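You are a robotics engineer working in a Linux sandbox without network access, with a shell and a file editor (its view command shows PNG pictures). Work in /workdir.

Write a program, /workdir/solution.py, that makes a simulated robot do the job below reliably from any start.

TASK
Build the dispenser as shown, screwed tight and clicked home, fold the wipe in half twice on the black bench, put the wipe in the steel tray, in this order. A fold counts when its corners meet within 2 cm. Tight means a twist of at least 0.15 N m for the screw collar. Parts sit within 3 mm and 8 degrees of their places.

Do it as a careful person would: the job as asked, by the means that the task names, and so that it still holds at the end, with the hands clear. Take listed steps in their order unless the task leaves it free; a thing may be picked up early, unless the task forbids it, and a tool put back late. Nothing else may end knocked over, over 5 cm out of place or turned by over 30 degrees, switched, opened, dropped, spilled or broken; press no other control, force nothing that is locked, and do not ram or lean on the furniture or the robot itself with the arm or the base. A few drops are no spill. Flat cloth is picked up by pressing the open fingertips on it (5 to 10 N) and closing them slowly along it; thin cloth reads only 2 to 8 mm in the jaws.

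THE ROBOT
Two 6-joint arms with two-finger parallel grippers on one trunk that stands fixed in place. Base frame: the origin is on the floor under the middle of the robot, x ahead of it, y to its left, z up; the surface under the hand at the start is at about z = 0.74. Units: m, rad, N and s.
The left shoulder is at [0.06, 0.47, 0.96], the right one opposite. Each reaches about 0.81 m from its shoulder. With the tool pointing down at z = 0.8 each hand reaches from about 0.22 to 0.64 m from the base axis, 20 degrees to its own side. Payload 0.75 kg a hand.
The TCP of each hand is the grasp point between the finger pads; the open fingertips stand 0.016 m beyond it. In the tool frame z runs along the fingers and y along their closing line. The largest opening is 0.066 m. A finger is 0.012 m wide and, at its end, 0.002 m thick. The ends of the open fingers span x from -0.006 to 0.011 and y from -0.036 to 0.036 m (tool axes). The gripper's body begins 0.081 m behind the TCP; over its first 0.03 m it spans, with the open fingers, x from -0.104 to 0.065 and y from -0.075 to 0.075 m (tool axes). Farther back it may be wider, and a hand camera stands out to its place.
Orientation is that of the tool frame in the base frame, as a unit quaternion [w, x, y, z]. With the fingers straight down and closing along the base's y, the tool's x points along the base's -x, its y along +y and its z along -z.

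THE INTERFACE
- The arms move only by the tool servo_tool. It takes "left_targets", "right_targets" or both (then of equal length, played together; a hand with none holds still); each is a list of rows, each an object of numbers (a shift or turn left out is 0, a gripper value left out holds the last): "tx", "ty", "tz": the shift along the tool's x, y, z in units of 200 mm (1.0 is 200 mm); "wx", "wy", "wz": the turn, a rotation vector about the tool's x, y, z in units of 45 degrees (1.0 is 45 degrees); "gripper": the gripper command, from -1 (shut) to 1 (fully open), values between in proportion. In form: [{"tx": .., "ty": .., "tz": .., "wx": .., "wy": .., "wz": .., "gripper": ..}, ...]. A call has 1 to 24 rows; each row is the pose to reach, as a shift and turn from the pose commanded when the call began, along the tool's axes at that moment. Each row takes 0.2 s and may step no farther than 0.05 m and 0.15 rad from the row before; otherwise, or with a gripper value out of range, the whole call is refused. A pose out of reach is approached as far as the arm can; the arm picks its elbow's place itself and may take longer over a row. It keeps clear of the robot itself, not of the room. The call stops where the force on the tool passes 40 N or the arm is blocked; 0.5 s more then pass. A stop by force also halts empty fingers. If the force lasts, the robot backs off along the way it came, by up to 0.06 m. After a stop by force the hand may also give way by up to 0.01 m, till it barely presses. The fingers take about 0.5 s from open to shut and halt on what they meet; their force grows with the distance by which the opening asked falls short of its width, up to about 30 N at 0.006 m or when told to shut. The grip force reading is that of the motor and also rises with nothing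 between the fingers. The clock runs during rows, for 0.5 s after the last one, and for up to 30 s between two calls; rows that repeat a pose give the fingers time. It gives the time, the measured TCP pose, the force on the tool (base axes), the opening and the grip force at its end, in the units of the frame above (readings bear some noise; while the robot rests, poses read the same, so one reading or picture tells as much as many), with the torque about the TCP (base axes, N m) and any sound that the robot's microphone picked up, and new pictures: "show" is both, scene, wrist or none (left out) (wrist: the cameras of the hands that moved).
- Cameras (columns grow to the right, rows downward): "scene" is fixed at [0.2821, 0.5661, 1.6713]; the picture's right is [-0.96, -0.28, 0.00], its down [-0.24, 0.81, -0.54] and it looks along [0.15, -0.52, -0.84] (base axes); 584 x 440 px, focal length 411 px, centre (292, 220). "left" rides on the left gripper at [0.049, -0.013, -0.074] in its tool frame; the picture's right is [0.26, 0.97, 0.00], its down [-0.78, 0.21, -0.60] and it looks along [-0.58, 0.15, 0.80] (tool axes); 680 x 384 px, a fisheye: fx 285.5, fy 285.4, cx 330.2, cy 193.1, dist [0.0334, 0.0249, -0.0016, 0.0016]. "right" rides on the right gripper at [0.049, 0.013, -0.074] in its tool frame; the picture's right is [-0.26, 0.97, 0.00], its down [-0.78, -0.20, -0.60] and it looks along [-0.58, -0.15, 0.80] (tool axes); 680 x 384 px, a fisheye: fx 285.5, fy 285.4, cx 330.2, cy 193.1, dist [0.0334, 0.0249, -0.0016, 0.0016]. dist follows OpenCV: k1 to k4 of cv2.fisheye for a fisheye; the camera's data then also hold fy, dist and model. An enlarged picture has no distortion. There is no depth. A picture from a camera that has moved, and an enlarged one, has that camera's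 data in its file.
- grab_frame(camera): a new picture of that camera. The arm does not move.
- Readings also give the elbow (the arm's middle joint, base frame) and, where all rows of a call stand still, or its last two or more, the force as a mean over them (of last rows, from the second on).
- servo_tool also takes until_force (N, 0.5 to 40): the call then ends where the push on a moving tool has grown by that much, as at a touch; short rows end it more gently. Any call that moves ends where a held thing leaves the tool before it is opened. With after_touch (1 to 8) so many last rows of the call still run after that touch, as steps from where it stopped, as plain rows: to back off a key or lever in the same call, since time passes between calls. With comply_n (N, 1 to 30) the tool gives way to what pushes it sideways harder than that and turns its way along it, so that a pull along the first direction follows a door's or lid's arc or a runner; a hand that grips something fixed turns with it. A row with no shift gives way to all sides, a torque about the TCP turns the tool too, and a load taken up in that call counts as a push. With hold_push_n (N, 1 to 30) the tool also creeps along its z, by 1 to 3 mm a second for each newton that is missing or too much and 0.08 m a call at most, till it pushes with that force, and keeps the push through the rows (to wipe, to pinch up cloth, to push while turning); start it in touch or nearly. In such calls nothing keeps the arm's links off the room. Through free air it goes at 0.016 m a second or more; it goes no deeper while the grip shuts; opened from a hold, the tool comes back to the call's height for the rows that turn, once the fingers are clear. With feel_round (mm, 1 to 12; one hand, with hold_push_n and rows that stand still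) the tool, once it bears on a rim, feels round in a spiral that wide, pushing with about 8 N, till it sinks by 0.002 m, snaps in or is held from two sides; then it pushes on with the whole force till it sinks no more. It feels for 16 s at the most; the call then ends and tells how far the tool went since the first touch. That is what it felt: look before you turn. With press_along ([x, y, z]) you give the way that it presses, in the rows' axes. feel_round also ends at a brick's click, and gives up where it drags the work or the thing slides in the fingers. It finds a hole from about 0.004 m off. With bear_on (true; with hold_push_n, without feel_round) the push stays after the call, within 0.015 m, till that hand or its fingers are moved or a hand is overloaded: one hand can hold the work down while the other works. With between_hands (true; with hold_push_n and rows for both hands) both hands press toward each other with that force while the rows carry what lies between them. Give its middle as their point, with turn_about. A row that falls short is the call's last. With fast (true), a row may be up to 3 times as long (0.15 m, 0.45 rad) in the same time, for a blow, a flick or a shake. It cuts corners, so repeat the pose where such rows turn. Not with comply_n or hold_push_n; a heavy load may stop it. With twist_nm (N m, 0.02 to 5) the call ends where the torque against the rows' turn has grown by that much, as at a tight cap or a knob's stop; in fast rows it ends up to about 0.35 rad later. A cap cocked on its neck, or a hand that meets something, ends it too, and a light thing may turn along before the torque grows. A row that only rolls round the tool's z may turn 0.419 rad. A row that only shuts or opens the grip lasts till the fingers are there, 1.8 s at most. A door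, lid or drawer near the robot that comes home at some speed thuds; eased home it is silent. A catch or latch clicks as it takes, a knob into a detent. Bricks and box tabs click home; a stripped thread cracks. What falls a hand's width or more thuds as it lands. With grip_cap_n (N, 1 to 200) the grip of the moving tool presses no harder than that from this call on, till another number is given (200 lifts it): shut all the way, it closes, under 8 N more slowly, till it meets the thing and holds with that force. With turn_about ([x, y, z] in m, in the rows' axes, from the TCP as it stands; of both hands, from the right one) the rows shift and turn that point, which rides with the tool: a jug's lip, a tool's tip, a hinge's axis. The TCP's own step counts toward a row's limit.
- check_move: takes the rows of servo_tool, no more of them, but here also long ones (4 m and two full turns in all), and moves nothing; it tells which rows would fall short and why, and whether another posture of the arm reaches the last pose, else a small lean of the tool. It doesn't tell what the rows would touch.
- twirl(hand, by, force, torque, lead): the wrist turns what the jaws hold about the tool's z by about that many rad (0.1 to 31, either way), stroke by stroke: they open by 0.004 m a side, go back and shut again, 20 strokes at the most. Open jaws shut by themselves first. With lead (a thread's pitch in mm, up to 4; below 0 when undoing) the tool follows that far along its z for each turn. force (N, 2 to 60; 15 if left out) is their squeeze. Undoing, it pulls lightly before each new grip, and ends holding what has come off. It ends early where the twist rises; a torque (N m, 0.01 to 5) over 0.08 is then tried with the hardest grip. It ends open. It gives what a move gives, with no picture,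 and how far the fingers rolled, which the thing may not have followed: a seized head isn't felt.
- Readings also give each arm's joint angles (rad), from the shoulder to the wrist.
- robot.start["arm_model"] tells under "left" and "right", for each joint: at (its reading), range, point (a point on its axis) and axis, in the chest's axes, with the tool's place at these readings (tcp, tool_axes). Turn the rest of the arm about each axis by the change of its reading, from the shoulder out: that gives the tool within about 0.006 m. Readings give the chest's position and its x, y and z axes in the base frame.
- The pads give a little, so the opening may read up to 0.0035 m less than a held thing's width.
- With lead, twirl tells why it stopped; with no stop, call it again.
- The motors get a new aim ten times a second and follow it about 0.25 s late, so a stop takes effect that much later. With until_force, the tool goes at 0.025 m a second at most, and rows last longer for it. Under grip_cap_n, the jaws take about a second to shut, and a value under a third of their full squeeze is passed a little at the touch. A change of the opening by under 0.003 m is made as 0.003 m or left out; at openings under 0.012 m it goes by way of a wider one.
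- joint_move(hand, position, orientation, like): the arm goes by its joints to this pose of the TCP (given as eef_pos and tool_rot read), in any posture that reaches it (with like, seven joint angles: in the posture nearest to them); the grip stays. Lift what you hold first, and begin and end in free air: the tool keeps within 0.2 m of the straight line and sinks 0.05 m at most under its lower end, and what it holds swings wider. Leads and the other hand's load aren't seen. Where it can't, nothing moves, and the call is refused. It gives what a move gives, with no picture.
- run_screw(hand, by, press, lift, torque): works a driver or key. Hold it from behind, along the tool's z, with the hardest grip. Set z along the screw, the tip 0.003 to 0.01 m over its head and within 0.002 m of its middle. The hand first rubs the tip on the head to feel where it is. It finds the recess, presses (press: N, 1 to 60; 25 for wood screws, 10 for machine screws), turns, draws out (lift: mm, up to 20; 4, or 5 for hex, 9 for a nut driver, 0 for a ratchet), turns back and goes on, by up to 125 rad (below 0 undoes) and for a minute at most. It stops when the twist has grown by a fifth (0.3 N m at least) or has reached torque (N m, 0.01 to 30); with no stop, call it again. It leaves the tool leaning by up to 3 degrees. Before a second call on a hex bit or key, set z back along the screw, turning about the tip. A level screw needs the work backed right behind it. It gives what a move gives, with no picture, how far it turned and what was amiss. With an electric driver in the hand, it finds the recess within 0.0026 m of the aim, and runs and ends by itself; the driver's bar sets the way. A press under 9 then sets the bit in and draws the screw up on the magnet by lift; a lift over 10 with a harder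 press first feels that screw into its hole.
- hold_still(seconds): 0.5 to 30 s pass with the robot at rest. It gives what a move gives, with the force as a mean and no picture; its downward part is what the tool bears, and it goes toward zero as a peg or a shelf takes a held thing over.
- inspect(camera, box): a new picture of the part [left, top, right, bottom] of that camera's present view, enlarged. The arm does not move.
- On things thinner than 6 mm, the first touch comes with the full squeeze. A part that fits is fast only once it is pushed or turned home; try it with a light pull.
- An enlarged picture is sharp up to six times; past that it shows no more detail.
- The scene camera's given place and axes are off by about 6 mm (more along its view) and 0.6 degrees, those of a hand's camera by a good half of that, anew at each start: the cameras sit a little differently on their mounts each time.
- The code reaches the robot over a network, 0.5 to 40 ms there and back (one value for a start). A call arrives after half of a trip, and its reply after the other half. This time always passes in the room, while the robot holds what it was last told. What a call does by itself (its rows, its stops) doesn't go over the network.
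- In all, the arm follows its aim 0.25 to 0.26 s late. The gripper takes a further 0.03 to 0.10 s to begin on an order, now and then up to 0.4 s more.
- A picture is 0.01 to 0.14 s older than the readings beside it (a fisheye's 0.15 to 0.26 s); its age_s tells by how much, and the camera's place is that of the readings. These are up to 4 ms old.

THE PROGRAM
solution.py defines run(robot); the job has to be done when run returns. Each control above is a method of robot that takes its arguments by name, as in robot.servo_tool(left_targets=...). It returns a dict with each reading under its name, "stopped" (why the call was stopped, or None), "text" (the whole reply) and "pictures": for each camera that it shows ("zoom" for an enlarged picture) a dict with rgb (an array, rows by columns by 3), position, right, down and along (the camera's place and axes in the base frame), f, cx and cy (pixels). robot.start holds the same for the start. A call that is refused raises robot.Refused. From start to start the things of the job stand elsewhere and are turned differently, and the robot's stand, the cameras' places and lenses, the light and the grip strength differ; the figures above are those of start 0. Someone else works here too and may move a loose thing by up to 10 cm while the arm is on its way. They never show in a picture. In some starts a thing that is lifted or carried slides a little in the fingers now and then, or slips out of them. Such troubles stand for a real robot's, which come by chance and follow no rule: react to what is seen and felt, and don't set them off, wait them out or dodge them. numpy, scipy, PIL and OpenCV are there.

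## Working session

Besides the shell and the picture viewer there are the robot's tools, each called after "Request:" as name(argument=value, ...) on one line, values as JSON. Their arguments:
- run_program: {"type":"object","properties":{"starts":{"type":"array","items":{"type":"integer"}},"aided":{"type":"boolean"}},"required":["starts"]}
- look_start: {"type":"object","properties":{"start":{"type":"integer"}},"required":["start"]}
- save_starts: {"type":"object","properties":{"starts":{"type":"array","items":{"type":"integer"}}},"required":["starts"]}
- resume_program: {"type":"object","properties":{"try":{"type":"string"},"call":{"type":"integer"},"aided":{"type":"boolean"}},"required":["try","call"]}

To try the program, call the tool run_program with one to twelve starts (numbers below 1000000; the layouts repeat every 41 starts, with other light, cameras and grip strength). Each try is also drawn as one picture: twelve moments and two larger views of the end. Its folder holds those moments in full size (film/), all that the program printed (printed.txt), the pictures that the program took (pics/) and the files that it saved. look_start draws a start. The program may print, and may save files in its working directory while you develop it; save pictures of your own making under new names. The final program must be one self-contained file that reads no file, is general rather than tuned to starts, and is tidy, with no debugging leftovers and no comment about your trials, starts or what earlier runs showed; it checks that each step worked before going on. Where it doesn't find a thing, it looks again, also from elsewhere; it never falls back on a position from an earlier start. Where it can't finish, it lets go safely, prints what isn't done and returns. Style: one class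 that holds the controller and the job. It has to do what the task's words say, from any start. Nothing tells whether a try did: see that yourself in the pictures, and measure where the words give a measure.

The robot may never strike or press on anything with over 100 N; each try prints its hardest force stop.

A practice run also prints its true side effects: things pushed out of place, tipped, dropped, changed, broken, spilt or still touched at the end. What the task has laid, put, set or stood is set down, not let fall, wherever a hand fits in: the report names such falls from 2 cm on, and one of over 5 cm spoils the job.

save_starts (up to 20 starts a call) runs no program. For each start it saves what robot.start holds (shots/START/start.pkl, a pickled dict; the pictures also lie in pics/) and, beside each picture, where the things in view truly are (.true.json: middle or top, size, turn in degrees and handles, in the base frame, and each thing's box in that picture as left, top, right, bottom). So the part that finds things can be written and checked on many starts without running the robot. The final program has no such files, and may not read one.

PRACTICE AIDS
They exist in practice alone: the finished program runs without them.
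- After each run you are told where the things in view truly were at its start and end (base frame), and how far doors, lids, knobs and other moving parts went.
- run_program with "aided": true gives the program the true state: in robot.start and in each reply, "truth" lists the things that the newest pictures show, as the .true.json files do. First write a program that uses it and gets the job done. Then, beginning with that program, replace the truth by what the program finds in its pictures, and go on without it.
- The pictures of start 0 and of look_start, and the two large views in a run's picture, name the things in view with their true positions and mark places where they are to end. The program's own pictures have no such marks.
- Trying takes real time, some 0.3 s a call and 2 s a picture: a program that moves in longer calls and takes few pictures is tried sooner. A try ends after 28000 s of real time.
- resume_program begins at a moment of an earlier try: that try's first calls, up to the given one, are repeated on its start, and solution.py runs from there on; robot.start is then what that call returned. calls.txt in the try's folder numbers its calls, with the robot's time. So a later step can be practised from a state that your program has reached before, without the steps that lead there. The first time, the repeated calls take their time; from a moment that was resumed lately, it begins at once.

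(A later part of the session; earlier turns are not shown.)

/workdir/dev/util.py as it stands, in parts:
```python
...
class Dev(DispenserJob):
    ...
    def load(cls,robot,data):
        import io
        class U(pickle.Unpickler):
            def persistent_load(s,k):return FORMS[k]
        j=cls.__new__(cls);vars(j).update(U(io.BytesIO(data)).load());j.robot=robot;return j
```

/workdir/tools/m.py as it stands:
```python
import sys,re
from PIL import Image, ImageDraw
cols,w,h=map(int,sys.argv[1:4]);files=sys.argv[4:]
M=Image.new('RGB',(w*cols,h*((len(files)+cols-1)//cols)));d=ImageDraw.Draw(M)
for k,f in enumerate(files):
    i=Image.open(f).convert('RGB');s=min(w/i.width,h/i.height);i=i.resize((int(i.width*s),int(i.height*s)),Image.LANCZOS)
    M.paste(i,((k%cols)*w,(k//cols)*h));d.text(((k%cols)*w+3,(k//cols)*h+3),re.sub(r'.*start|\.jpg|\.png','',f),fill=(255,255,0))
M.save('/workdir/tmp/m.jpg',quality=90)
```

View /workdir/tmp/m.jpg

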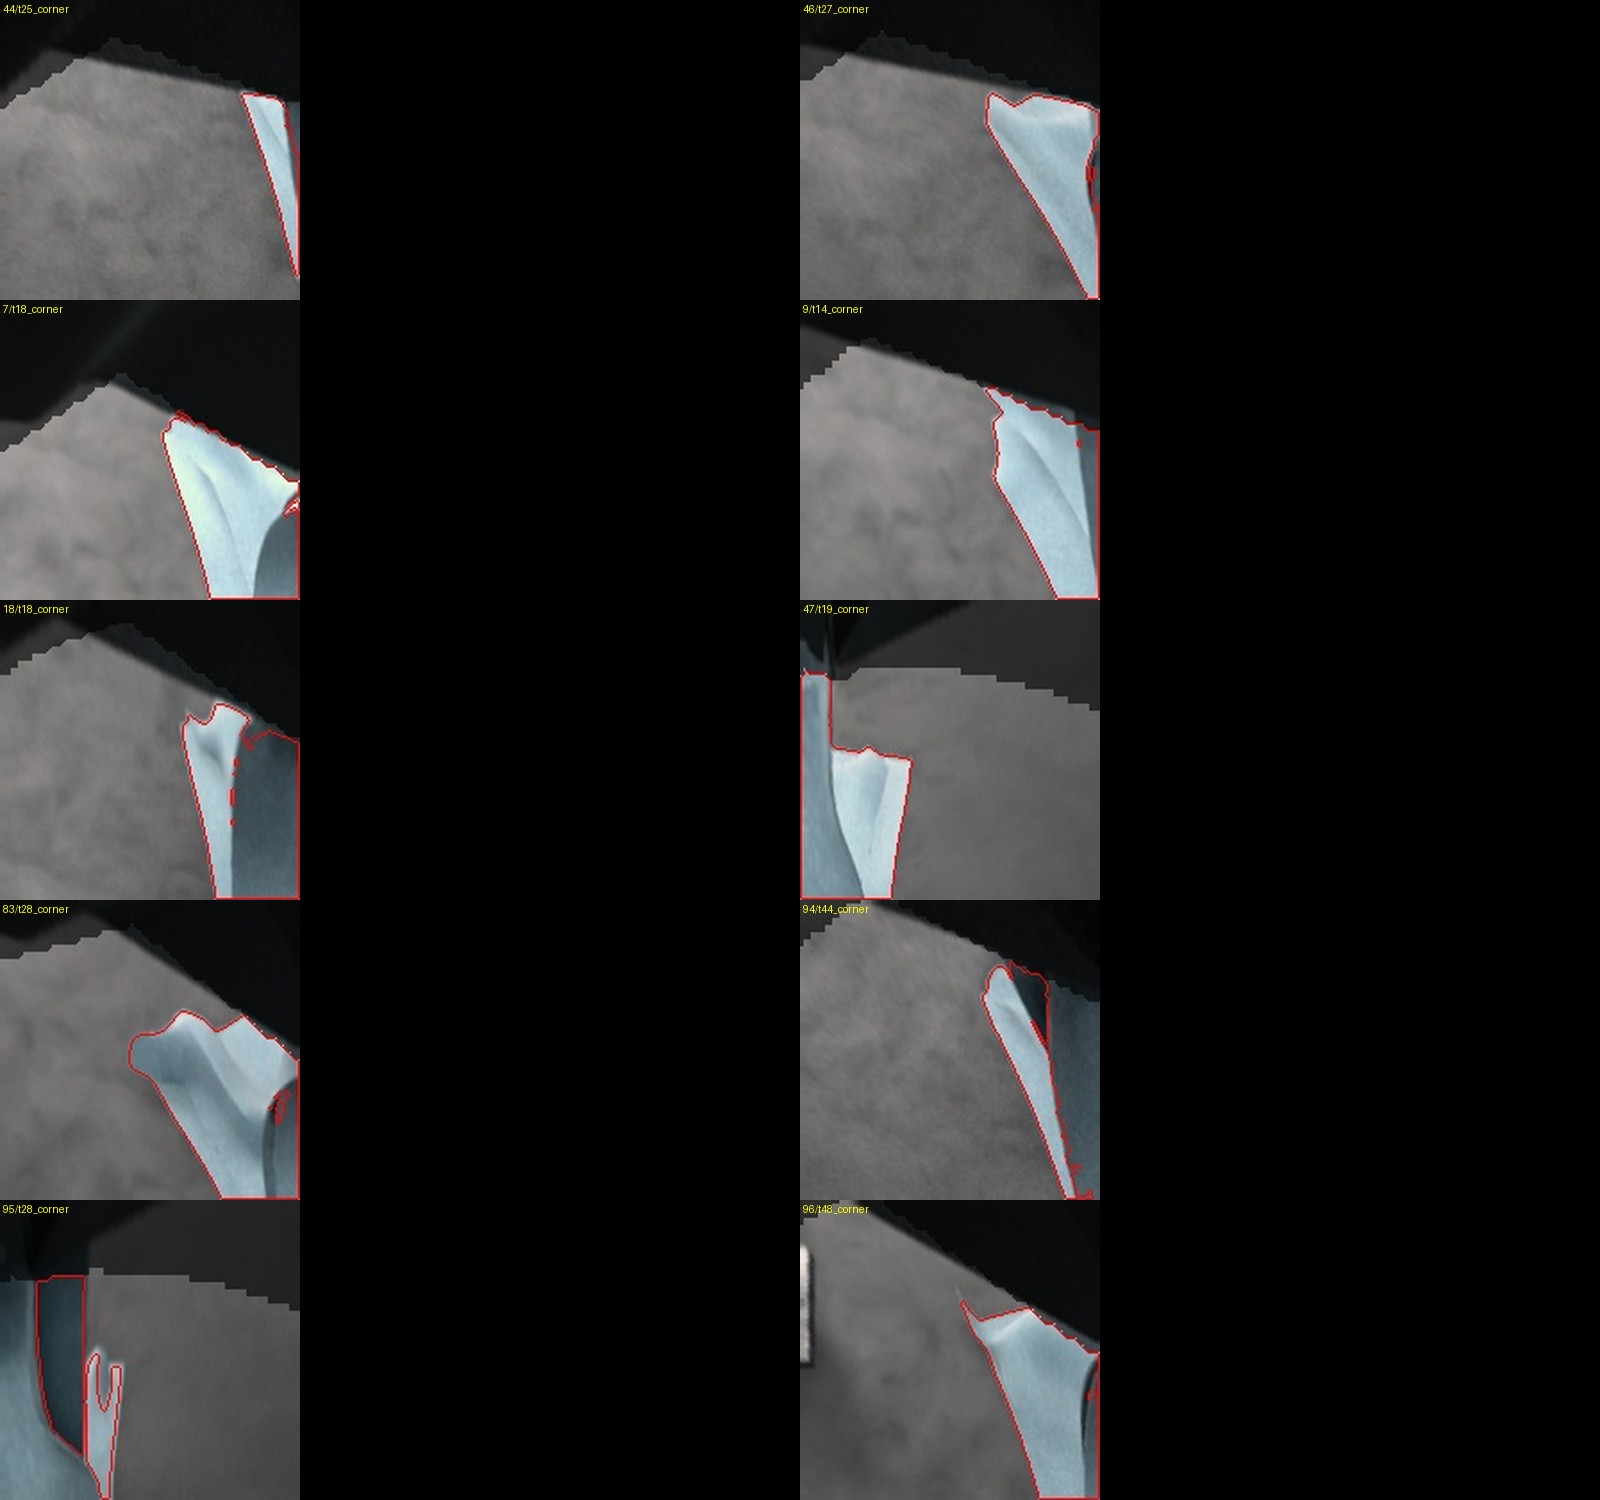

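```bash
cd /workdir && cat src/30_vision.py
```

```text
    # ------------------------------------------------------------------ cameras

    def make_view(self, arm, picture):
        """A hand camera's picture with the readings that belong to it."""
        q = self.backward(arm, self.given_pose(picture) @ inverse(arm.mount))
        return Record(arm=arm, q=q, width=arm.width, rgb=picture['rgb'] * arm.balance, dist=picture.get('dist'),
                      focal=np.array([picture['f'], picture.get('fy', picture['f'])]),
                      centre=np.array([picture['cx'], picture['cy']]) - 0.5, pose=self.camera(arm, q))

    def look(self, arm, points=None):
        """A picture from the resting hand, enlarged round these points if any are given."""
        if not arm.rested:
            self.call('hold_still', seconds=0.5)
            arm.rested = True
        if points is None:
            return self.make_view(arm, self.robot.grab_frame(camera=arm.name)['pictures'][arm.name])
        whole = self.imagine(arm, self.tool(arm))
        limit = np.array(whole.rgb.shape[1::-1])
        pixels = np.clip(self.project(whole, points), 0, limit)
        half = np.clip(np.ptp(pixels, axis=0).max() / 2 + 18, 56, limit[1] / 2)
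        middle = np.clip((pixels.min(0) + pixels.max(0)) / 2, half, limit - half)
        reply = self.robot.inspect(camera=arm.name, box=np.r_[middle - half, middle + half].round().tolist())
        return self.make_view(arm, reply['pictures']['zoom'])

    def imagine(self, arm, T):
        """The geometry of the view that the hand would have at this pose."""
        q = self.joints(arm, T)
        return Record(**{**vars(arm.lens), 'q': q, 'width': arm.width, 'pose': self.camera(arm, q)})

    @staticmethod
    def white_balance(rgb):
        """Gains that take the colour cast out of a picture of mostly grey things."""
        pixels = rgb[(rgb.min(2) > 35) & (rgb.max(2) < 160)].astype(np.float32)
        return 1 / np.median(pixels / pixels.mean(1, keepdims=True), axis=0)

    def camera(self, arm, q=None, errors=None):
        """Where the hand's camera truly is."""
        errors = arm.errors if errors is None else errors
        return self.tool(arm, q, errors) @ turned(shifted(arm.mount, errors[9:12]), errors[12:15])

    @staticmethod
    def project(view, points):
        p = apply(inverse(view.pose), points)
        if view.dist is None:
            return p[..., :2] / np.maximum(p[..., 2:], 1e-6) * view.focal + view.centre
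        angle = np.arctan2(norm(p[..., :2]), p[..., 2])
        bent = angle * np.polyval([*view.dist[::-1], 1.0], angle ** 2)
        return unit(p[..., :2]) * bent[..., None] * view.focal + view.centre

    @staticmethod
    def rays(view, pixels):
        """Directions (base axes) in which these pixels look."""
        p = (np.asarray(pixels, float) - view.centre) / view.focal
        if view.dist is None:
            angle = np.arctan(norm(p))
        else:
            table = np.linspace(0, 1.5, 600)
            angle = np.interp(norm(p), table * np.polyval([*view.dist[::-1], 1.0], table ** 2), table)
        local = np.concatenate([unit(p) * np.sin(angle)[..., None], np.cos(angle)[..., None]], axis=-1)
        return local @ view.pose[:3, :3].T

    def on_plane(self, view, pixels, height):
        rays, eye = self.rays(view, pixels), view.pose[:3, 3]
        return eye + rays * ((height - eye[2]) / np.minimum(rays[..., 2:], -0.02))

    def in_sight(self, view, points, margin=3):
        """Which points lie in the picture and not behind the hand's own fingers."""
        pixels = self.project(view, points)
        rows, columns = view.rgb.shape[:2]
        seen = np.all((pixels > margin) & (pixels < np.array([columns, rows]) - 1 - margin), axis=-1)
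        seen &= unit(points - view.pose[:3, 3]) @ view.pose[:3, 2] > np.cos(1.08)
        to_tool = inverse(self.tool(view.arm, view.q))
        local, eye = apply(to_tool, points), apply(to_tool, view.pose[:3, 3])
        for side in (1, -1):
            for planes in FINGER_FACES:
                mirror, gap = np.array([1, side, 1]), Y * view.width / 2
                seen &= ~pierces(planes, local * mirror - gap, eye * mirror - gap, skin=-0.001)
        return seen

    @staticmethod
    def tint(rgb, hue):
        """How strongly (0 to 1) pixels have a hue, given as (degrees, tolerance)."""
        hsv = cv2.cvtColor(np.asarray(rgb, np.float32), cv2.COLOR_RGB2HSV)
        near = np.clip(2 - np.abs(wrap(hsv[..., 0] - hue[0], 360)) / hue[1] * 1.5, 0, 1)
        return near * hsv[..., 1] * hsv[..., 2] / (hsv[..., 2] + 15)

    # ------------------------------------------------------------------ fitting shapes to pictures

    def edges(self, view, form, T, others=(), count=130):
        """Visible edge points of a shape, their tangents (both in its frame), and which of them outline it."""
        eye = apply(inverse(T), view.pose[:3, 3])
        axes = turn(swing(Z, unit(form.middle - eye)))
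        spacing = 2 * np.pi * form.size / count
        pieces = []
        for body in form.bodies:
            flat = (body - eye) @ axes
            hull = cv2.convexHull((flat[:, :2] / flat[:, 2:] * 1000).astype(np.float32), returnPoints=False)[:, 0]
            pieces.append(resample(body[hull], spacing))
        pieces += [resample(line, spacing) for line in form.lines + form.sunk]
        source = np.concatenate([np.full(len(points), i) for i, (points, _) in enumerate(pieces)])
        points, tangents = (np.vstack(each) for each in zip(*pieces))
        seen, outline = np.ones(len(points), bool), source < len(form.bodies)
        for i, planes in enumerate(form.faces):
            seen &= ~pierces(planes, points, eye)
            outline &= (source == i) | ~pierces(planes, points, eye, skin=-0.0003, behind=1.0)
        if form.sunk:
            height, radius = form.mouth
            through = points + (eye - points) * ((height - points[:, 2]) / (eye[2] - points[:, 2]))[:, None]
            sunk = source >= len(form.bodies) + len(form.lines)
            seen[sunk] = (norm(through[sunk, :2]) < radius) & (eye[2] > height)
        placed = apply(T, points)
        seen &= self.in_sight(view, placed)
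        for other, place in others:
            local = inverse(place)
            for planes in other.faces:
                seen &= ~pierces(planes, apply(local, placed), apply(local, view.pose[:3, 3]))
        return Record(points=points[seen], tangents=tangents[seen], outline=outline[seen], source=source[seen])

    def edge_pixels(self, view, edges, T):
        """Where edge points fall in the picture, and their normals, which point outward on the outline."""
        pixels = self.project(view, apply(T, edges.points))
        along = unit(self.project(view, apply(T, edges.points + edges.tangents * 1e-4)) - pixels)
        return pixels, np.c_[along[:, 1], -along[:, 0]]

    def search(self, view, form, guesses, reach, others=()):
        """Slide each guessed pose over the picture, by up to reach; give the one that meets the edges best."""
        eye = view.pose[:3, 3]
        scale = view.focal[0] / norm(apply(guesses[0], form.middle) - eye)
        shrink = min(1.0, 1 / (scale * max(0.0005, reach / 30)))
        small = cv2.resize(view.rgb, None, fx=shrink, fy=shrink, interpolation=cv2.INTER_AREA)
        small = cv2.GaussianBlur(small, (0, 0), 0.7)
        span = int(np.ceil(reach * scale * shrink))
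        fields = self.edge_directions(small)
        if form.hue:
            tint = self.tint(small, form.hue)
            slope = np.dstack([cv2.Sobel(tint, -1, 1, 0), cv2.Sobel(tint, -1, 0, 1)]) / 8
            fields = np.dstack([fields, -slope / (norm(slope)[..., None] + 0.04)])
        fields = np.pad(fields, ((span + 1, span + 1), (span + 1, span + 1), (0, 0)))
        best = (-np.inf, guesses[0])
        for T in guesses:
            edges = self.edges(view, form, T, others, count=80)
            if len(edges.points) < 12:
                continue
            pixels, normals = self.edge_pixels(view, edges, T)
            weights = np.c_[normals[:, 0] ** 2 - normals[:, 1] ** 2, 2 * normals[:, 0] * normals[:, 1]]
            if form.hue:
                weights = np.c_[weights * ~edges.outline[:, None], 2 * normals * edges.outline[:, None]]
            total = np.zeros((2 * span + 1, 2 * span + 1), np.float32)
            for (u, v), weight in zip(np.round((pixels + 0.5) * shrink + 0.5).astype(int), weights.astype(np.float32)):
                total += fields[v:v + 2 * span + 1, u:u + 2 * span + 1] @ weight
            score = total.max() / (len(pixels) + 10)
            if score > best[0]:
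                v, u = np.unravel_index(total.argmax(), total.shape)
                middle = apply(T, form.middle)
                ray = self.rays(view, self.project(view, middle) + (np.array([u, v]) - span) / shrink)
                best = (score, shifted(T, eye + ray * norm(middle - eye) - middle))
        return best[1]

    @staticmethod
    def edge_directions(image, contrast=3.0):
        """Edge strength (0 to 1) times the cosine and sine of twice the edge normal's angle."""
        gx, gy = cv2.Sobel(image, -1, 1, 0) / 8, cv2.Sobel(image, -1, 0, 1) / 8
        field = np.dstack([(gx * gx - gy * gy).mean(2), (2 * gx * gy).mean(2)])
        return field / (norm(field)[..., None] + contrast ** 2)

    @staticmethod
    def find_edges(view, pixels, normals, window):
        """For each edge point: how far along its normal (pixels) the picture shows an edge, and how clearly."""
        if not hasattr(view, 'smooth'):
            view.smooth = cv2.GaussianBlur(view.rgb, (0, 0), 1.0 if view.dist is None else 0.6)
        offsets = np.arange(-np.ceil(window) - 1.5, np.ceil(window) + 1.6, 0.5)
        colours = 0
        for aside in (-1.5, 0, 1.5):
            grid = (pixels + aside * normals[:, ::-1] * [1, -1])[:, None] + offsets[:, None] * normals[:, None]
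            colours += cv2.remap(view.smooth, grid.astype(np.float32), None, cv2.INTER_LINEAR,
                                 borderMode=cv2.BORDER_REPLICATE) / 3
        slope = norm(colours[:, 2:] - colours[:, :-2]) / np.sqrt(3)
        clear = slope / (slope + 3.0)
        before, here, after = slope[:, :-2], slope[:, 1:-1], slope[:, 2:]
        clear = clear[:, 1:-1] * ((here >= before) & (here > after))
        offsets = offsets[2:-2]
        pick = np.arange(len(pixels)), (clear * np.exp(-0.5 * (offsets / window) ** 2)).argmax(1)
        curve = np.minimum(before[pick] - 2 * here[pick] + after[pick], -1e-6)
        return offsets[pick[1]] + 0.5 * np.clip((before[pick] - after[pick]) / (2 * curve), -0.5, 0.5), clear[pick]

    def fit(self, views, form, guess, spread, start=None, axes=np.eye(3), others=()):
        """Refine a pose on the edges in the views.

        spread holds the guess's standard deviations along and about the given axes. The result tells which
        share of the shape's visible edges the pictures bear out.
        """
        T = guess if start is None else start
        both = np.kron(np.eye(2), axes)
        prior = both @ np.diag(1 / np.square(spread)) @ both.T
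        for slack in (0.002, 0.0015, 0.001, 0.0007, 0.0005, 0.0004):
            middle = apply(T, form.middle)
            effects, misses, clears, windows = [], [], [], []
            for view in views:
                edges = self.edges(view, form, T, others)
                if len(edges.points) < 12:
                    continue
                pixels, normals = self.edge_pixels(view, edges, T)
                window = max(1.5, slack * view.focal[0] / norm(middle - view.pose[:3, 3]))
                miss, clear = self.find_edges(view, pixels, normals, window)
                points = apply(T, edges.points)
                pull = np.array([((self.project(view, points + axis * 1e-4) - pixels) * normals).sum(1) * 1e4
                                 for axis in (X, Y, Z)]).T
                effects.append(np.c_[pull, np.cross(points - middle, pull)])
                misses.append(miss), clears.append(clear), windows.append(np.full(len(miss), window))
            if not effects:
                return Record(pose=T, support=0.0, count=0)
            effect, miss, clear, window = map(np.concatenate, (effects, misses, clears, windows))
            drift = np.r_[middle - apply(guess, form.middle), turn_vector(T[:3, :3] @ guess[:3, :3].T)]
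            step = np.zeros(6)
            for softness in (1.0, 0.5, 0.3, 0.2):
                weight = 0.3 * clear ** 2 / (1 + ((miss - effect @ step) / np.maximum(window * softness, 0.5)) ** 2) ** 2
                step = np.linalg.solve(effect.T @ (effect * weight[:, None]) + prior,
                                       effect.T @ (weight * miss) - prior @ drift)
            T = shifted(turned(T, step[3:], middle), step[:3])
        borne = (clear > 0.3) & (np.abs(miss - effect @ step) < np.maximum(0.8, window * 0.6))
        return Record(pose=T, support=borne.mean(), count=len(miss), firmness=effect.T @ (effect * weight[:, None]),
                      pull=effect.T @ (weight * (miss - effect @ step)))
```

```bash
cd /workdir && cat src/40_survey.py src/10_class.py; cat dev/cloth_util.py | head -30; grep -n "def shot" -A10 dev/util.py; cat tools/off.py tools/cache.py
```

```text
    # ------------------------------------------------------------------ finding things

    def chart(self, view, origin, cell, counts, height):
        """The picture laid onto a level grid (rows along x), and how well each cell is seen; counts divide by 4."""
        coarse = np.moveaxis(np.mgrid[:counts[0] // 4, :counts[1] // 4], 0, 2) * 4 + 1.5
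        points = np.dstack([origin + coarse * cell, np.full(coarse.shape[:2], height)])
        seen = self.in_sight(view, points.reshape(-1, 3)).reshape(points.shape[:2])
        weight = seen * np.clip(3 * unit(view.pose[:3, 3] - points)[..., 2] - 1.2, 0, 1)
        table = cv2.resize(np.dstack([self.project(view, points), seen, weight]).astype(np.float32), None, fx=4, fy=4)
        image = cv2.remap(view.rgb, table[..., :2].copy(), None, cv2.INTER_LINEAR, borderMode=cv2.BORDER_REPLICATE)
        return image, table[..., 3] * (table[..., 2] > 0.7)

    def slopes(self, views, form, origin, cell, counts, height):
        """Mean over the views of the direction in which the shape's colour, or the brightness, falls off."""
        total, weights = 0, 0.4 * (len(views) > 1) + 1e-3
        width = form.blur / cell
        for view in views:
            image, weight = self.chart(view, origin, cell, counts, height)
            field = self.tint(image, form.hue) if form.hue else 0.6 * np.log(image.mean(2) + 20)
            seen = (weight > 0).astype(np.float32)
            field = cv2.GaussianBlur(field * seen, (0, 0), width) / (cv2.GaussianBlur(seen, (0, 0), width) + 1e-6)
            slope = -np.dstack(np.gradient(field)) * width * 2.5
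            total += slope * (weight / (norm(slope) + 0.15))[..., None]
            weights += weight[..., None]
        return (total / weights).astype(np.float32)

    def candidates(self, form, views, centre, reach, yaws=None, count=1):
        """The likeliest resting poses of a shape within reach (along x and y) of a centre, each with its score."""
        cell = max(0.0015, form.blur / 1.3)
        counts = 4 * np.ceil((np.broadcast_to(reach, 2) + 1.3 * form.size) / (2 * cell)).astype(int)
        origin = np.asarray(centre)[:2] - (counts - 1) * cell / 2
        if yaws is None:
            yaws = np.arange(0, 2 * np.pi / form.sides, 3 * cell / form.size) if form.sides else [0.0]
        fields = {height: self.slopes(views, form, origin, cell, counts, BENCH + height)
                  for height in {loop[0, 2] for loop, _ in form.marks}}
        half = int(max(norm(loop[:, :2]).max() for loop, _ in form.marks) / cell) + 2
        samples = [(*resample(loop, cell / 2), sign) for loop, sign in form.marks]
        scores = []
        for yaw in yaws:
            kernels = {height: np.zeros((2 * half + 1, 2 * half + 1, 2), np.float32) for height in fields}
            for (loop, _), (points, tangents, sign) in zip(form.marks, samples):
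                R = turn(Z * yaw)[:2]
                cells = np.round(points @ R.T / cell).astype(int) + half
                np.add.at(kernels[loop[0, 2]], tuple(cells.T), sign * np.cross(tangents, Z) @ R.T)
            scores.append(sum(cv2.filter2D(fields[height][..., i], -1, kernel[..., i], borderType=cv2.BORDER_CONSTANT)
                              for height, kernel in kernels.items() for i in (0, 1)))
        best = np.max(scores, axis=0) / sum(len(points) for points, _, _ in samples)
        peaks = np.argwhere(best == ndimage.maximum_filter(best, half))
        peaks = peaks[np.all(np.abs(peaks - (counts - 1) / 2) * cell <= reach, axis=1)]
        found = []
        for i, k in sorted(peaks, key=lambda peak: -best[tuple(peak)])[:count]:
            yaw = yaws[np.argmax([score[i, k] for score in scores])]
            found.append(Record(score=best[i, k], pose=pose([*origin + [i * cell, k * cell], BENCH], turn(Z * yaw)) @ form.rest))
        return found

    # ------------------------------------------------------------------ calibration

    def set_place(self, name, T, form=None, spread=(1, 1, 0.0003, 0.002, 0.002, 1)):
        """Take a thing to stand at a new place, known so well beforehand."""
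        self.places[name] = Record(form=form or FORMS[name], pose=T, guess=T, spread=np.array(spread, float))
        return self.places[name]

    def others(self, *names):
        """Shapes and poses of the things that may hide the named ones."""
        return [(place.form, place.pose) for name, place in self.places.items() if name not in names + ('wipe',)]

    def note_sighting(self, view, place, T, firmness, pull=np.zeros(6)):
        """Keep the pose at which a view shows a thing, and how firmly it shows that, in the camera's frame."""
        axes = np.kron(np.eye(2), view.pose[:3, :3])
        loosen = np.linalg.inv(np.eye(6) + firmness * np.square([0.0004] * 3 + [0.01] * 3))
        self.sightings.append(Record(arm=view.arm, q=view.q, place=place, pose=inverse(view.pose) @ T,
                                     firmness=axes.T @ loosen @ firmness @ axes, pull=axes.T @ loosen @ pull))

    def note_bearing(self, view, place, T):
        ray = unit(apply(T, place.form.middle) - view.pose[:3, 3])
        self.note_sighting(view, place, T, np.pad(np.eye(3) - np.outer(ray, ray), (0, 3)) / place.form.blur ** 2)

    def calibrate(self, leniencies=(4, 3)):
        """Adjust the arms' errors and the things' places till all sightings agree as well as they can."""
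        places = list({id(sighting.place): sighting.place for sighting in self.sightings}.values())
        n = len(ARM_ERRORS)
        slots = {id(arm): np.arange(n) + n * i for i, arm in enumerate(self.arms)}
        slots.update({id(place): np.arange(6) + 2 * n + 6 * i for i, place in enumerate(places)})
        for leniency in leniencies:
            prior = 1 / np.concatenate([ARM_ERRORS] * 2 + [place.spread for place in places]) ** 2
            matrix = np.diag(prior)
            vector = -prior * np.concatenate([arm.errors for arm in self.arms]
                                             + [offset(place.guess, place.pose, place.form.middle) for place in places])
            cameras = {}
            for sighting in self.sightings:
                arm, place = sighting.arm, sighting.place
                if id(sighting.q) not in cameras:
                    camera = self.camera(arm, sighting.q)
                    nudged = [self.camera(arm, sighting.q, arm.errors + nudge) for nudge in 1e-4 * np.eye(n)]
                    cameras[id(sighting.q)] = camera, 1e4 * np.array([offset(camera, T) for T in nudged])
                camera, sway = cameras[id(sighting.q)]
                lever = apply(place.pose, place.form.middle) - camera[:3, 3]
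                moved = np.c_[sway[:, :3] + np.cross(sway[:, 3:], lever), sway[:, 3:]]
                effect = np.kron(np.eye(2), camera[:3, :3].T) @ np.c_[-moved.T, np.eye(6)]
                miss = offset(sighting.pose, inverse(camera) @ place.pose, place.form.middle)
                sighting.misfit = np.sqrt(abs(miss @ sighting.firmness @ miss))
                weight = 1 / (1 + (sighting.misfit / leniency) ** 2)
                index = np.r_[slots[id(arm)], slots[id(place)]]
                matrix[np.ix_(index, index)] += weight * effect.T @ sighting.firmness @ effect
                vector[index] += weight * effect.T @ (sighting.pull - sighting.firmness @ miss)
            step = np.linalg.solve(matrix, vector)
            for arm in self.arms:
                arm.errors += step[slots[id(arm)]]
            for place in places:
                shift, rotation = step[slots[id(place)]].reshape(2, 3)
                place.pose = shifted(turned(place.pose, rotation, apply(place.pose, place.form.middle)), shift)

    def recalibrate(self, views, leniencies):
        self.calibrate(leniencies)
        for view in views:
            view.pose = self.camera(view.arm, view.q)

    def rough_calibration(self, views):
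        """Calibrate on what stands out in single pictures: the coloured parts and the wipe's corners."""
        for name in ('bottle', 'collar', 'sleeve', 'cover'):
            hits = [(view, hit) for view in views if view.arm is self.left
                    for hit in self.candidates(FORMS[name], [view], *PARTS_AREA) if hit.score > 0.5]
            groups = [[(view, hit) for view, hit in hits if norm((hit.pose - one.pose)[:3, 3]) < 0.06] for _, one in hits]
            group = max(groups, key=lambda members: sum(hit.score for _, hit in members), default=[])
            if len(group) > 1:
                place = self.set_place(name, pose(group[0][1].pose[:3, 3]))
                for view, hit in group:
                    self.note_bearing(view, place, pose(hit.pose[:3, 3]))
        wipe = self.candidates(FORMS['wipe'], [view for view in views if view.arm is self.right], *WIPE_AREA)[0]
        for i in range(4):
            guess = wipe.pose @ turned(pose((-0.152, -0.152, 0)), Z * i * np.pi / 2, np.zeros(3))
            place = self.set_place(f'corner {i}', guess, FORMS['corner'])
            for view in views:
                for hit in self.candidates(place.form, [view], guess[:3, 3], 0.05, azimuth(guess[:, 0]) + np.arange(-2, 3) * 0.12):
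                    if hit.score > 0.45:
                        self.note_bearing(view, place, hit.pose)
        self.recalibrate(views, (30, 10, 4, 2, 2))

    def locate(self, name, views, area):
        """Find a thing at rest in the area; tells whether the views bear it out."""
        form = FORMS[name]
        spread = (0.01, 0.01, 0.002, 0.03, 0.03, 0.1) if name == 'pump' else (0.01, 0.01, 0.0003, 0.002, 0.002, 0.1)
        others = self.others(name)
        best = Record(merit=0.75, pose=None)
        for hit in self.candidates(form, views, *area, count=4):
            middle = apply(hit.pose, form.middle)
            if 2 * hit.score + 0.9 > best.merit and not any(depth_in(other, T, middle) > -0.004 for other, T in others):
                fit = self.fit(views, form, hit.pose, spread, others=others)
                merit = 2 * hit.score + fit.support * fit.count / (fit.count + 60)
                if merit > best.merit:
                    best = Record(merit=merit, guess=hit.pose, pose=fit.pose)
        if best.pose is not None:
            self.set_place(name, best.guess, spread=(1, 1, *spread[2:5], 1)).pose = best.pose
        self.note('locate', name, best.merit, best.pose is not None and best.pose[:3, 3])  # dev
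        return best.pose is not None

    def fine_calibration(self, views):
        """Calibrate on the edges of all that has been located."""
        self.sightings = []
        for view in views:
            for name, place in self.places.items():
                if name not in ('leaflet', 'tray') and self.in_sight(view, apply(place.pose, [place.form.middle]))[0]:
                    fit = self.fit([view], place.form, place.pose, [0.003] * 3 + [0.01] * 3, others=self.others(name))
                    if fit.support > 0.55 and fit.count > 30:
                        self.note_sighting(view, place, fit.pose, 0.1 * fit.firmness, 0.1 * fit.pull)
        self.recalibrate(views, (8, 4, 3))

    def tour(self, arm, stations):
        """Pictures from a number of stations over the bench."""
        views = []
        for *position, yaw, lean, toward in stations:
            self.travel(arm, pose(position, downward(yaw, lean, toward)), OPENING)
            views.append(self.look(arm))
        return views

    def survey(self):
        """Calibrate both arms and find everything on the bench."""
        left, right = self.arms
        self.park(right)
        near = self.tour(left, STATIONS['left'])
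        self.park(left)
        far = self.tour(right, STATIONS['right'])
        self.park(right)
        self.interpret(near, far)

    def interpret(self, near, far):
        self.rough_calibration(near + far)
        self.locate('leaflet', near + far, LEAFLET_AREA)
        for group in (('bottle', 'collar', 'sleeve', 'cover'), ('stand', 'nest', 'dish', 'pump')):
            for name in group:
                self.places.pop(name, None)
                self.locate(name, near, PARTS_AREA)
            self.fine_calibration(near + far)
        self.locate('tray', far, TRAY_AREA)
        self.ground = faces(np.array([place.pose[:2, 3] for name, place in self.places.items() if name in (*STEPS, 'nest', 'stand')]))

    def park(self, arm):
        self.travel(arm, pose((0.35, arm.shoulder[1], 0.98), downward(0)), OPENING)


# What may be wrong with an arm's readings, as standard deviations: joint zeros, place of the shoulder,
# place and turn of the camera on the hand.
ARM_ERRORS = np.array([0.012, 0.008, 0.008, 0.05, 0.04, 0.055] + [0.007] * 3 + [0.004] * 3 + [0.006] * 3)
STIFFNESS = np.array([43, 265, 227, 10, 37, 10.4])     # of the joints, N m per rad


class Unfinished(Exception):
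    """A step of the job can't be done."""


class Mishap(Exception):
    """Something has gone wrong that another attempt may put right."""


class DispenserJob:
    """The controller and the job."""

    def __init__(self, robot):
        self.robot = robot
        self.left, self.right = self.arms = [self.describe_arm(name) for name in ('left', 'right')]
        self.places = {}        # where each thing that isn't in a hand stands
        self.sightings = []     # what the cameras have seen of these places
        self.missing = {}       # where things that have gone astray were last
        self.built = []         # the parts that are in their places
        self.ground = None      # outline of the part of the bench where they stood
        self.room = None        # map of the free room over the bench
        self.sites = []         # where the halved wipe may lie
        self.outlines = []      # corners of the wipe: as it is supposed to lie and, during a step, as it lay before
        self.sounds = ''        # what the microphone has picked up during the present step

    @staticmethod
    def given_pose(picture):
        axes = np.array([picture['right'], picture['down'], picture['along']]).T
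        return pose(picture['position'], Rotation.from_matrix(axes).as_matrix())

class Cloth(Dev):
    def shot(self,tag,c=None,size=0.2):
        c=self.wc if c is None else c
        w=self.snap(tag,np.array(c),size).get('wipe')
        if w:self.wc=np.array(w['centre']);self.own=np.array(w['own_corners']);self.note('WIPE',tag,(self.own*1000-[0,0,740]).round().astype(int).tolist(),w['top_z'],w['lies_open'],{k:v for k,v in w.items() if k not in('name','centre','corners','top_z','own_corners','lies_open','box')},'#%d'%(self.n-1))
        return self.own
    def hand(self,arm,tag):
        self.calls+=1;u=self.project(self.imagine(arm,self.tool(arm)),apply(self.tool(arm),TIP))
        r=self.robot.inspect(camera=arm.name,box=[float(x) for x in(u[0]-150,max(0,u[1]-125),u[0]+150,min(384,u[1]+100))])
        cv2.imwrite('t%02d_%s.jpg'%(self.n,tag),r['pictures']['zoom']['rgb'][...,::-1]);self.n+=1
        for w in r.get('truth',[]):
            if w['name']=='wipe':self.wc=np.array(w['centre']);self.own=np.array(w['own_corners']);self.note('WIPE',tag,(self.own*1000-[0,0,740]).round().astype(int).tolist(),w['top_z'],w['lies_open'],'#%d'%(self.n-1))
    def mm(self,p):return ((np.array(p)-self.gauge)*1000-[0,0,740]).round().astype(int).tolist()
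    def begin(self):
        w=[t for t in self.robot.start['truth'] if t['name']=='wipe'][0];self.wc=np.array(w['centre']);own=self.own=np.array(w['own_corners'])
        c=CACHE.get(tuple(np.round(self.scene0['position'],3).tolist()))
        if c:
            self.layout=c['start']
            for arm,v in zip(self.arms,c['arms']):arm.errors,arm.sag,arm.play=map(np.array,v);arm.unsure=True
            for k,T in c['places'].items():self.set_place(k,np.array(T),FORMS[k.split()[0]])
            self.park(self.right);self.park(self.left)
        else:self.layout=-1;self.survey();self.save('survey')
        self.wipe=np.array([self.places[f'corner {i}'].pose[:3,3] for i in range(4)]);self.wipe[:,2]=BENCH
        self.gauge=(self.wipe.mean(0)-own.mean(0))*[1,1,0];self.note('GAUGE',self.gauge)
    def probe(self,name,tag,arms=()):
        if name!='wipe':return Dev.probe(self,name,tag)
        self.note('TIPS',tag,self.mm([apply(self.tool(a),TIP) for a in self.arms]),'WIDTH',*[round(a.width*1000,1) and '%.1f'%(a.width*1000) for a in self.arms])
        if tag in('set','shut'):return
        for a in arms:self.hand(a,tag)
        if not arms:self.shot(tag,self.wc,0.17)
import sys,pickle,json,time; sys.path.insert(0,'/workdir/tools')
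import core
from core import *
np.set_printoptions(precision=4,suppress=True,linewidth=200)
def job(path):
    st=pickle.load(open(path,'rb'));return DispenserJob(Record(start=st))
def draw(j,view,items,scale=1,im=None,others=()):
    if im is None: im=cv2.resize(view.rgb[...,::-1].clip(0,255).astype(np.uint8),None,fx=scale,fy=scale,interpolation=cv2.INTER_AREA if scale<1 else cv2.INTER_CUBIC).copy()
    for form,T in items:
        e=j.edges(view,form,T,others)
        if not len(e.points):continue
        px,n=j.edge_pixels(view,e,T)
        for p,o in zip(px,e.outline): cv2.circle(im,tuple(np.round(((p+.5)*scale-.5)*16).astype(int).tolist()),14,(0,255,255) if o else (255,0,255),-1,cv2.LINE_AA,4)
    return im
def grid(ims,cols,out):
    ims=list(ims);h=max(i.shape[0] for i in ims);w=max(i.shape[1] for i in ims)
    ims=[np.pad(i,((0,h-i.shape[0]),(0,w-i.shape[1]),(0,0))) for i in ims]
    while len(ims)%cols:ims.append(ims[0]*0)
    cv2.imwrite(out,np.vstack([np.hstack(ims[i:i+cols]) for i in range(0,len(ims),cols)]))
STARTS=[1,2,5,6,8,10,11,12,13,14,16,19]
NAMES=dict(bottle='dispenser bottle',pump='dispenser pump',sleeve='travel lock sleeve',collar='screw collar',dish='pump dish',cover='dust cover',wipe='wipe',tray='steel tray',stand='pump stand',leaflet='dispenser leaflet')
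def survey(s,run='010'):
    d=f'/workdir/runs/{run}_start{s}/';j=job(d+'start.pkl');log=pickle.load(open(d+'log.pkl','rb'));T={}
    for l in [j.robot.start]+log:T.update({t['name']:t for t in l['truth']})
    return j,[j.make_view(getattr(j,l['arm']),l['pic']) for l in log],dict({k:T.get(v) for k,v in NAMES.items()},nest=None)
def tview(path):
    """path of a tNN_*.jpg -> job, view, record"""
    import os,glob,io
    d=os.path.dirname(path);j=state(sorted(glob.glob(d+'/state_*.pkl'))[0]);t=pickle.load(open(d+'/'+os.path.basename(path).split('_')[0]+'.pkl','rb'))
    v=Record(**t['view']);del v.smooth;v.arm=getattr(j,v.arm);v.arm.errors=t['errors'];v.rgb=cv2.imdecode(v.rgb,1).astype(np.float32);t['others']=[(FORMS[k],T) for k,T in t['others']];return j,v,t
def state(path):
    class U(pickle.Unpickler):
        def persistent_load(s,k):return FORMS[k]
    j=DispenserJob.__new__(DispenserJob);vars(j).update(U(open(path,'rb')).load());j.note=j.trace=j.probe=lambda *a:None;return j
import sys,glob,re;sys.path.insert(0,'/workdir/tools')
from off import *
import base64,zlib
C={}
for f in sorted(glob.glob('/workdir/runs/*/state_survey.pkl')):
    s=int(re.search(r'start(\d+)',f).group(1));j=state(f)
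    if 'corner 0' not in j.places or 'tray' not in j.places:print('skip',f);continue
    C[tuple(np.round(j.scene0['position'],3).tolist())]=dict(start=s,arms=[[x.round(5).tolist() for x in(a.errors,a.sag,a.play)] for a in j.arms],places={k:p.pose.round(5).tolist() for k,p in j.places.items()})
print(sorted(c['start'] for c in C.values()))
open('/workdir/dev/cache.py','w').write('CACHE='+repr(C)+'\n')
```

```bash
cd /workdir && ls runs | cut -c1-3 | uniq | tr '\n' ' '; ls runs/035_start*/ | head -70 | tr '\n' ' '; ls -d runs/036_start*; ls $(ls -d runs/036_start* | head -1) | tr '\n' ' '; ls runs/039_start84/pics | tail -30 | tr '\n' ' '; sed -n 1,60p dev/util.py; python - <<'EOF'
import glob,json
S=set()
for f in glob.glob('runs/03[5-9]_start*/pics/000_scene.json')+glob.glob('shots/*/pics/000_scene.json'):
    c=json.load(open(f));S.add(tuple(round(x,2) for x in c['position'])+(round(c['f']),))
print(sorted(S))
EOF
```

```text
001 003 004 005 006 007 008 009 010 011 012 013 014 015 016 017 018 019 020 021 022 023 024 025 026 027 028 029 030 031 032 033 034 035 036 037 038 039 runs/035_start0/: calls.txt film film.png log.txt pics printed.txt solution.py t00.pkl t00_corner.jpg t01.pkl t01_corner.jpg t02.pkl t02_corner.jpg t03.pkl t03_corner.jpg t04_down.jpg t05_laid.jpg t06.pkl t06_wipe.jpg t07_fold1.jpg t08.pkl t08_corner.jpg t09.pkl t09_corner.jpg t10_leg.jpg t11_leg.jpg t12.pkl t12_corner.jpg t13.pkl t13_corner.jpg t14_leg.jpg t15_down.jpg t16_laid.jpg t17_laid.jpg t18_smoothC.jpg t19_smoothM.jpg t20.pkl t20_peer.jpg  runs/035_start10/: calls.txt film film.png log.txt pics printed.txt solution.py t00.pkl t00_corner.jpg t01.pkl t01_corner.jpg t02.pkl t02_corner.jpg t03.pkl t03_corner.jpg t04_down.jpg t05_laid.jpg t06.pkl t06_wipe.jpg t07_fold1.jpg t08.pkl t08_corner.jpg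 t09.pkl t09_corner.jpg t10_leg.jpg t11_leg.jpg t12.pkl t12_corner.jpg t13.pkl runs/036_start0
runs/036_start1
runs/036_start11
runs/036_start12
runs/036_start13
runs/036_start14
runs/036_start16
runs/036_start19
runs/036_start2
runs/036_start3
runs/036_start47
runs/036_start8
calls.txt film film.png log.txt pics printed.txt solution.py t00.pkl t00_wipe.jpg t01_found.jpg t02.pkl t02_corner.jpg t03.pkl t03_corner.jpg t04.pkl t04_corner.jpg t05.pkl t05_corner.jpg t06.pkl t06_corner.jpg t07.pkl t07_corner.jpg t08_down.jpg t09_laid.jpg t10.pkl t10_wipe.jpg t11_found.jpg t12_slid.jpg t13.pkl t13_wipe.jpg t14_found.jpg t15.pkl t15_corner.jpg t16.pkl t16_corner.jpg t17.pkl t17_corner.jpg t18_down.jpg t19_laid.jpg t20_smooth.jpg t21_smooth.jpg t22.pkl t22_wipe.jpg t23_found.jpg t24.pkl t24_wipe.jpg t25.pkl t25_corner.jpg t26_down.jpg t27_laid.jpg t28.pkl t28_tray.jpg t29.pkl t29_wipe.jpg t30.pkl t30_wipe.jpg t31.pkl t31_wipe.jpg 916_zoom.json 916_zoom.png 921_right.json 921_right.png 924_right.json 924_right.png 927_right.json 927_right.png 930_right.json 930_right.png 933_right.json 933_right.png 936_right.json 936_right.png 939_right.json 939_right.png 957_zoom.json 957_zoom.png 960_zoom.json 960_zoom.png 963_right.json 963_right.png 966_right.json 966_right.png 969_right.json 969_right.png 972_zoom.json 972_zoom.png 973_zoom.json 973_zoom.png import pickle,time,traceback
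np.set_printoptions(precision=4,suppress=True,linewidth=200)
NAMES=dict(bottle='dispenser bottle',pump='dispenser pump',sleeve='travel lock sleeve',collar='screw collar',dish='pump dish',cover='dust cover',wipe='wipe',tray='steel tray',stand='pump stand')
KNOWN=('clock','left_','right_','chest','stops so far','left joints allow','right joints allow')
class Dev(DispenserJob):
    n=0;calls=0;clock=0;snaps=True
    def __init__(self,robot):
        DispenserJob.__init__(self,robot);self.scene0={k:v for k,v in robot.start['pictures']['scene'].items() if k!='rgb'}
    def call(self,control,**a):
        r=DispenserJob.call(self,control,**a);self.clock=r['clock'];self.calls+=1
        x=[l for l in r['text'].split('\n') if l and not l.startswith(KNOWN)]
        if x:self.note('  !!',control,' | '.join(x))
        return r
    def look(self,*a,**k):
        self.calls+=1;return DispenserJob.look(self,*a,**k)
    def note(self,*w):
        def f(x):
            if isinstance(x,np.ndarray) and x.dtype.kind=='f':return str(np.round(x*1000,1) if abs(x).max()<0.3 else np.round(x,3))
            if isinstance(x,float):return '%.4f'%x
            if isinstance(x,(tuple,list)):return '('+' '.join(map(f,x))+')'
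            return str(x)
        open('log.txt','a').write('%d %.0fs '%(self.calls,self.clock)+' '.join(map(f,w))+'\n')
    def trace(self,tag,view,form,fit,guess,others=()):
        self.note(tag,'sup %.2f n %d'%(fit.support,fit.count),offset(guess,fit.pose,form.middle),'at',apply(fit.pose,form.middle),'#%d'%self.n)
        im=view.rgb[...,::-1].clip(0,255).astype(np.uint8).copy();e=self.edges(view,form,fit.pose,others)
        for p in self.project(view,apply(fit.pose,e.points)):cv2.circle(im,tuple(np.round(p*16).astype(int).tolist()),22,(255,0,255),-1,cv2.LINE_AA,4)
        cv2.imwrite('t%02d_%s.jpg'%(self.n,tag.replace(' ','_')),im)
        pickle.dump(dict(view={**vars(view),'arm':view.arm.name,'smooth':None,'rgb':cv2.imencode('.jpg',view.rgb.clip(0,255).astype(np.uint8),[1,96])[1]},errors=view.arm.errors.copy(),guess=guess,fit=vars(fit),others=[([k for k in FORMS if FORMS[k] is f][0],T) for f,T in others]),open('t%02d.pkl'%self.n,'wb'));self.n+=1
    def snap(self,tag,c,size):
        sc=self.scene0;C=self.given_pose(sc);self.calls+=1
        d=apply(inverse(C),c);u=np.clip(sc['cx']+sc['f']*d[0]/d[2],20,564);v=np.clip(sc['cy']+sc['f']*d[1]/d[2],20,420);h=size/d[2]*sc['f']
        r=self.robot.inspect(camera='scene',box=[float(x) for x in(max(0,u-h*1.33),max(0,v-h),min(584,u+h*1.33),min(440,v+h))])
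        cv2.imwrite('t%02d_%s.jpg'%(self.n,tag),r['pictures']['zoom']['rgb'][...,::-1]);self.n+=1
        return {k:t for t in r.get('truth',[]) for k in NAMES if NAMES[k]==t['name']}
    def probe(self,name,tag):
        if tag=='slipped':
            T=self.snap(name+'_'+tag,self.tool(self.left)[:3,3],0.15);self.note('TRUTH slipped',self.tool(self.left)[:3,3],T.get(name));return
        if name in('bottle','pump') and tag!='done':return
        T=self.snap(name+'_'+tag,self.places['nest'].pose[:3,3]+Z*0.085,0.075)
        if 'bottle' in T:
            b=np.array(T['bottle']['centre']);self.note('TRUTH',name,tag,'bottle',b,T['bottle']['tilt'],T['bottle']['yaw'],*[(k,np.array(T[k]['centre'])-b,T[k]['tilt'],T[k]['yaw']) for k in STEPS if k in T and k in('pump',name) and k!='bottle' and norm((T[k]['centre']-b)[:2])<0.03],'#%d'%(self.n-1))
    def save(self,tag):
        keep={k:v for k,v in vars(self).items() if k!='robot'}
        class P(pickle.Pickler):
            def persistent_id(s,o):
                if isinstance(o,Record):
                    for k in FORMS:
                        if FORMS[k] is o:return k
        P(open('state_%s.pkl'%tag,'wb')).dump(keep);self.note('SAVED',tag)
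    @classmethod
    def load(cls,robot,data):
        import io
        class U(pickle.Unpickler):
            def persistent_load(s,k):return FORMS[k]
        j=cls.__new__(cls);vars(j).update(U(io.BytesIO(data)).load());j.robot=robot;return j
[(-0.85, 1.39, 2.16, 604), (-0.75, 0.81, 1.94, 604), (-0.5, 1.03, 1.99, 604), (-0.41, 1.23, 1.98, 604), (-0.29, 0.46, 1.39, 574), (-0.27, 1.18, 2.08, 604), (-0.24, 0.54, 2.0, 604), (-0.21, 0.86, 1.81, 604), (-0.2, 1.12, 2.18, 604), (-0.17, 0.89, 1.7, 604), (-0.14, 1.26, 1.94, 604), (-0.12, 1.11, 1.61, 604), (-0.12, 1.41, 1.74, 604), (-0.08, 0.96, 1.83, 604), (-0.06, 0.98, 1.67, 604), (-0.04, 1.18, 1.59, 604), (-0.02, 0.72, 1.96, 604), (-0.01, 1.14, 1.59, 604), (0.03, 0.16, 2.22, 604), (0.07, -0.41, 1.72, 472), (0.1, 0.68, 1.65, 502), (0.1, 0.94, 1.79, 604), (0.1, 1.04, 1.66, 604), (0.13, 0.73, 1.64, 420), (0.13, 0.9, 1.41, 581), (0.16, 0.76, 1.46, 522), (0.16, 0.83, 1.88, 575), (0.18, 0.63, 1.63, 450), (0.19, 0.92, 1.46, 498), (0.2, 0.92, 1.42, 553), (0.21, 0.81, 1.42, 475), (0.22, 0.92, 1.45, 517), (0.23, 0.05, 1.89, 500), (0.23, 0.9, 1.45, 520), (0.24, 0.78, 1.46, 565), (0.25, 0.65, 1.74, 374), (0.25, 0.73, 1.83, 504), (0.25, 1.15, 1.68, 604), (0.28, 0.57, 1.67, 411), (0.3, 0.91, 1.4, 439), (0.34, -0.14, 1.89, 484), (0.34, 0.79, 1.43, 450), (0.4, -0.47, 1.83, 390), (0.4, 0.85, 1.52, 437), (0.47, -0.71, 1.7, 392)]
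```

```bash
cd /workdir && python tools/m.py 4 400 300 $(for d in runs/035_start*; do ls $d/t*_leg.jpg | head -2; done)
```

```text
(no output)
```

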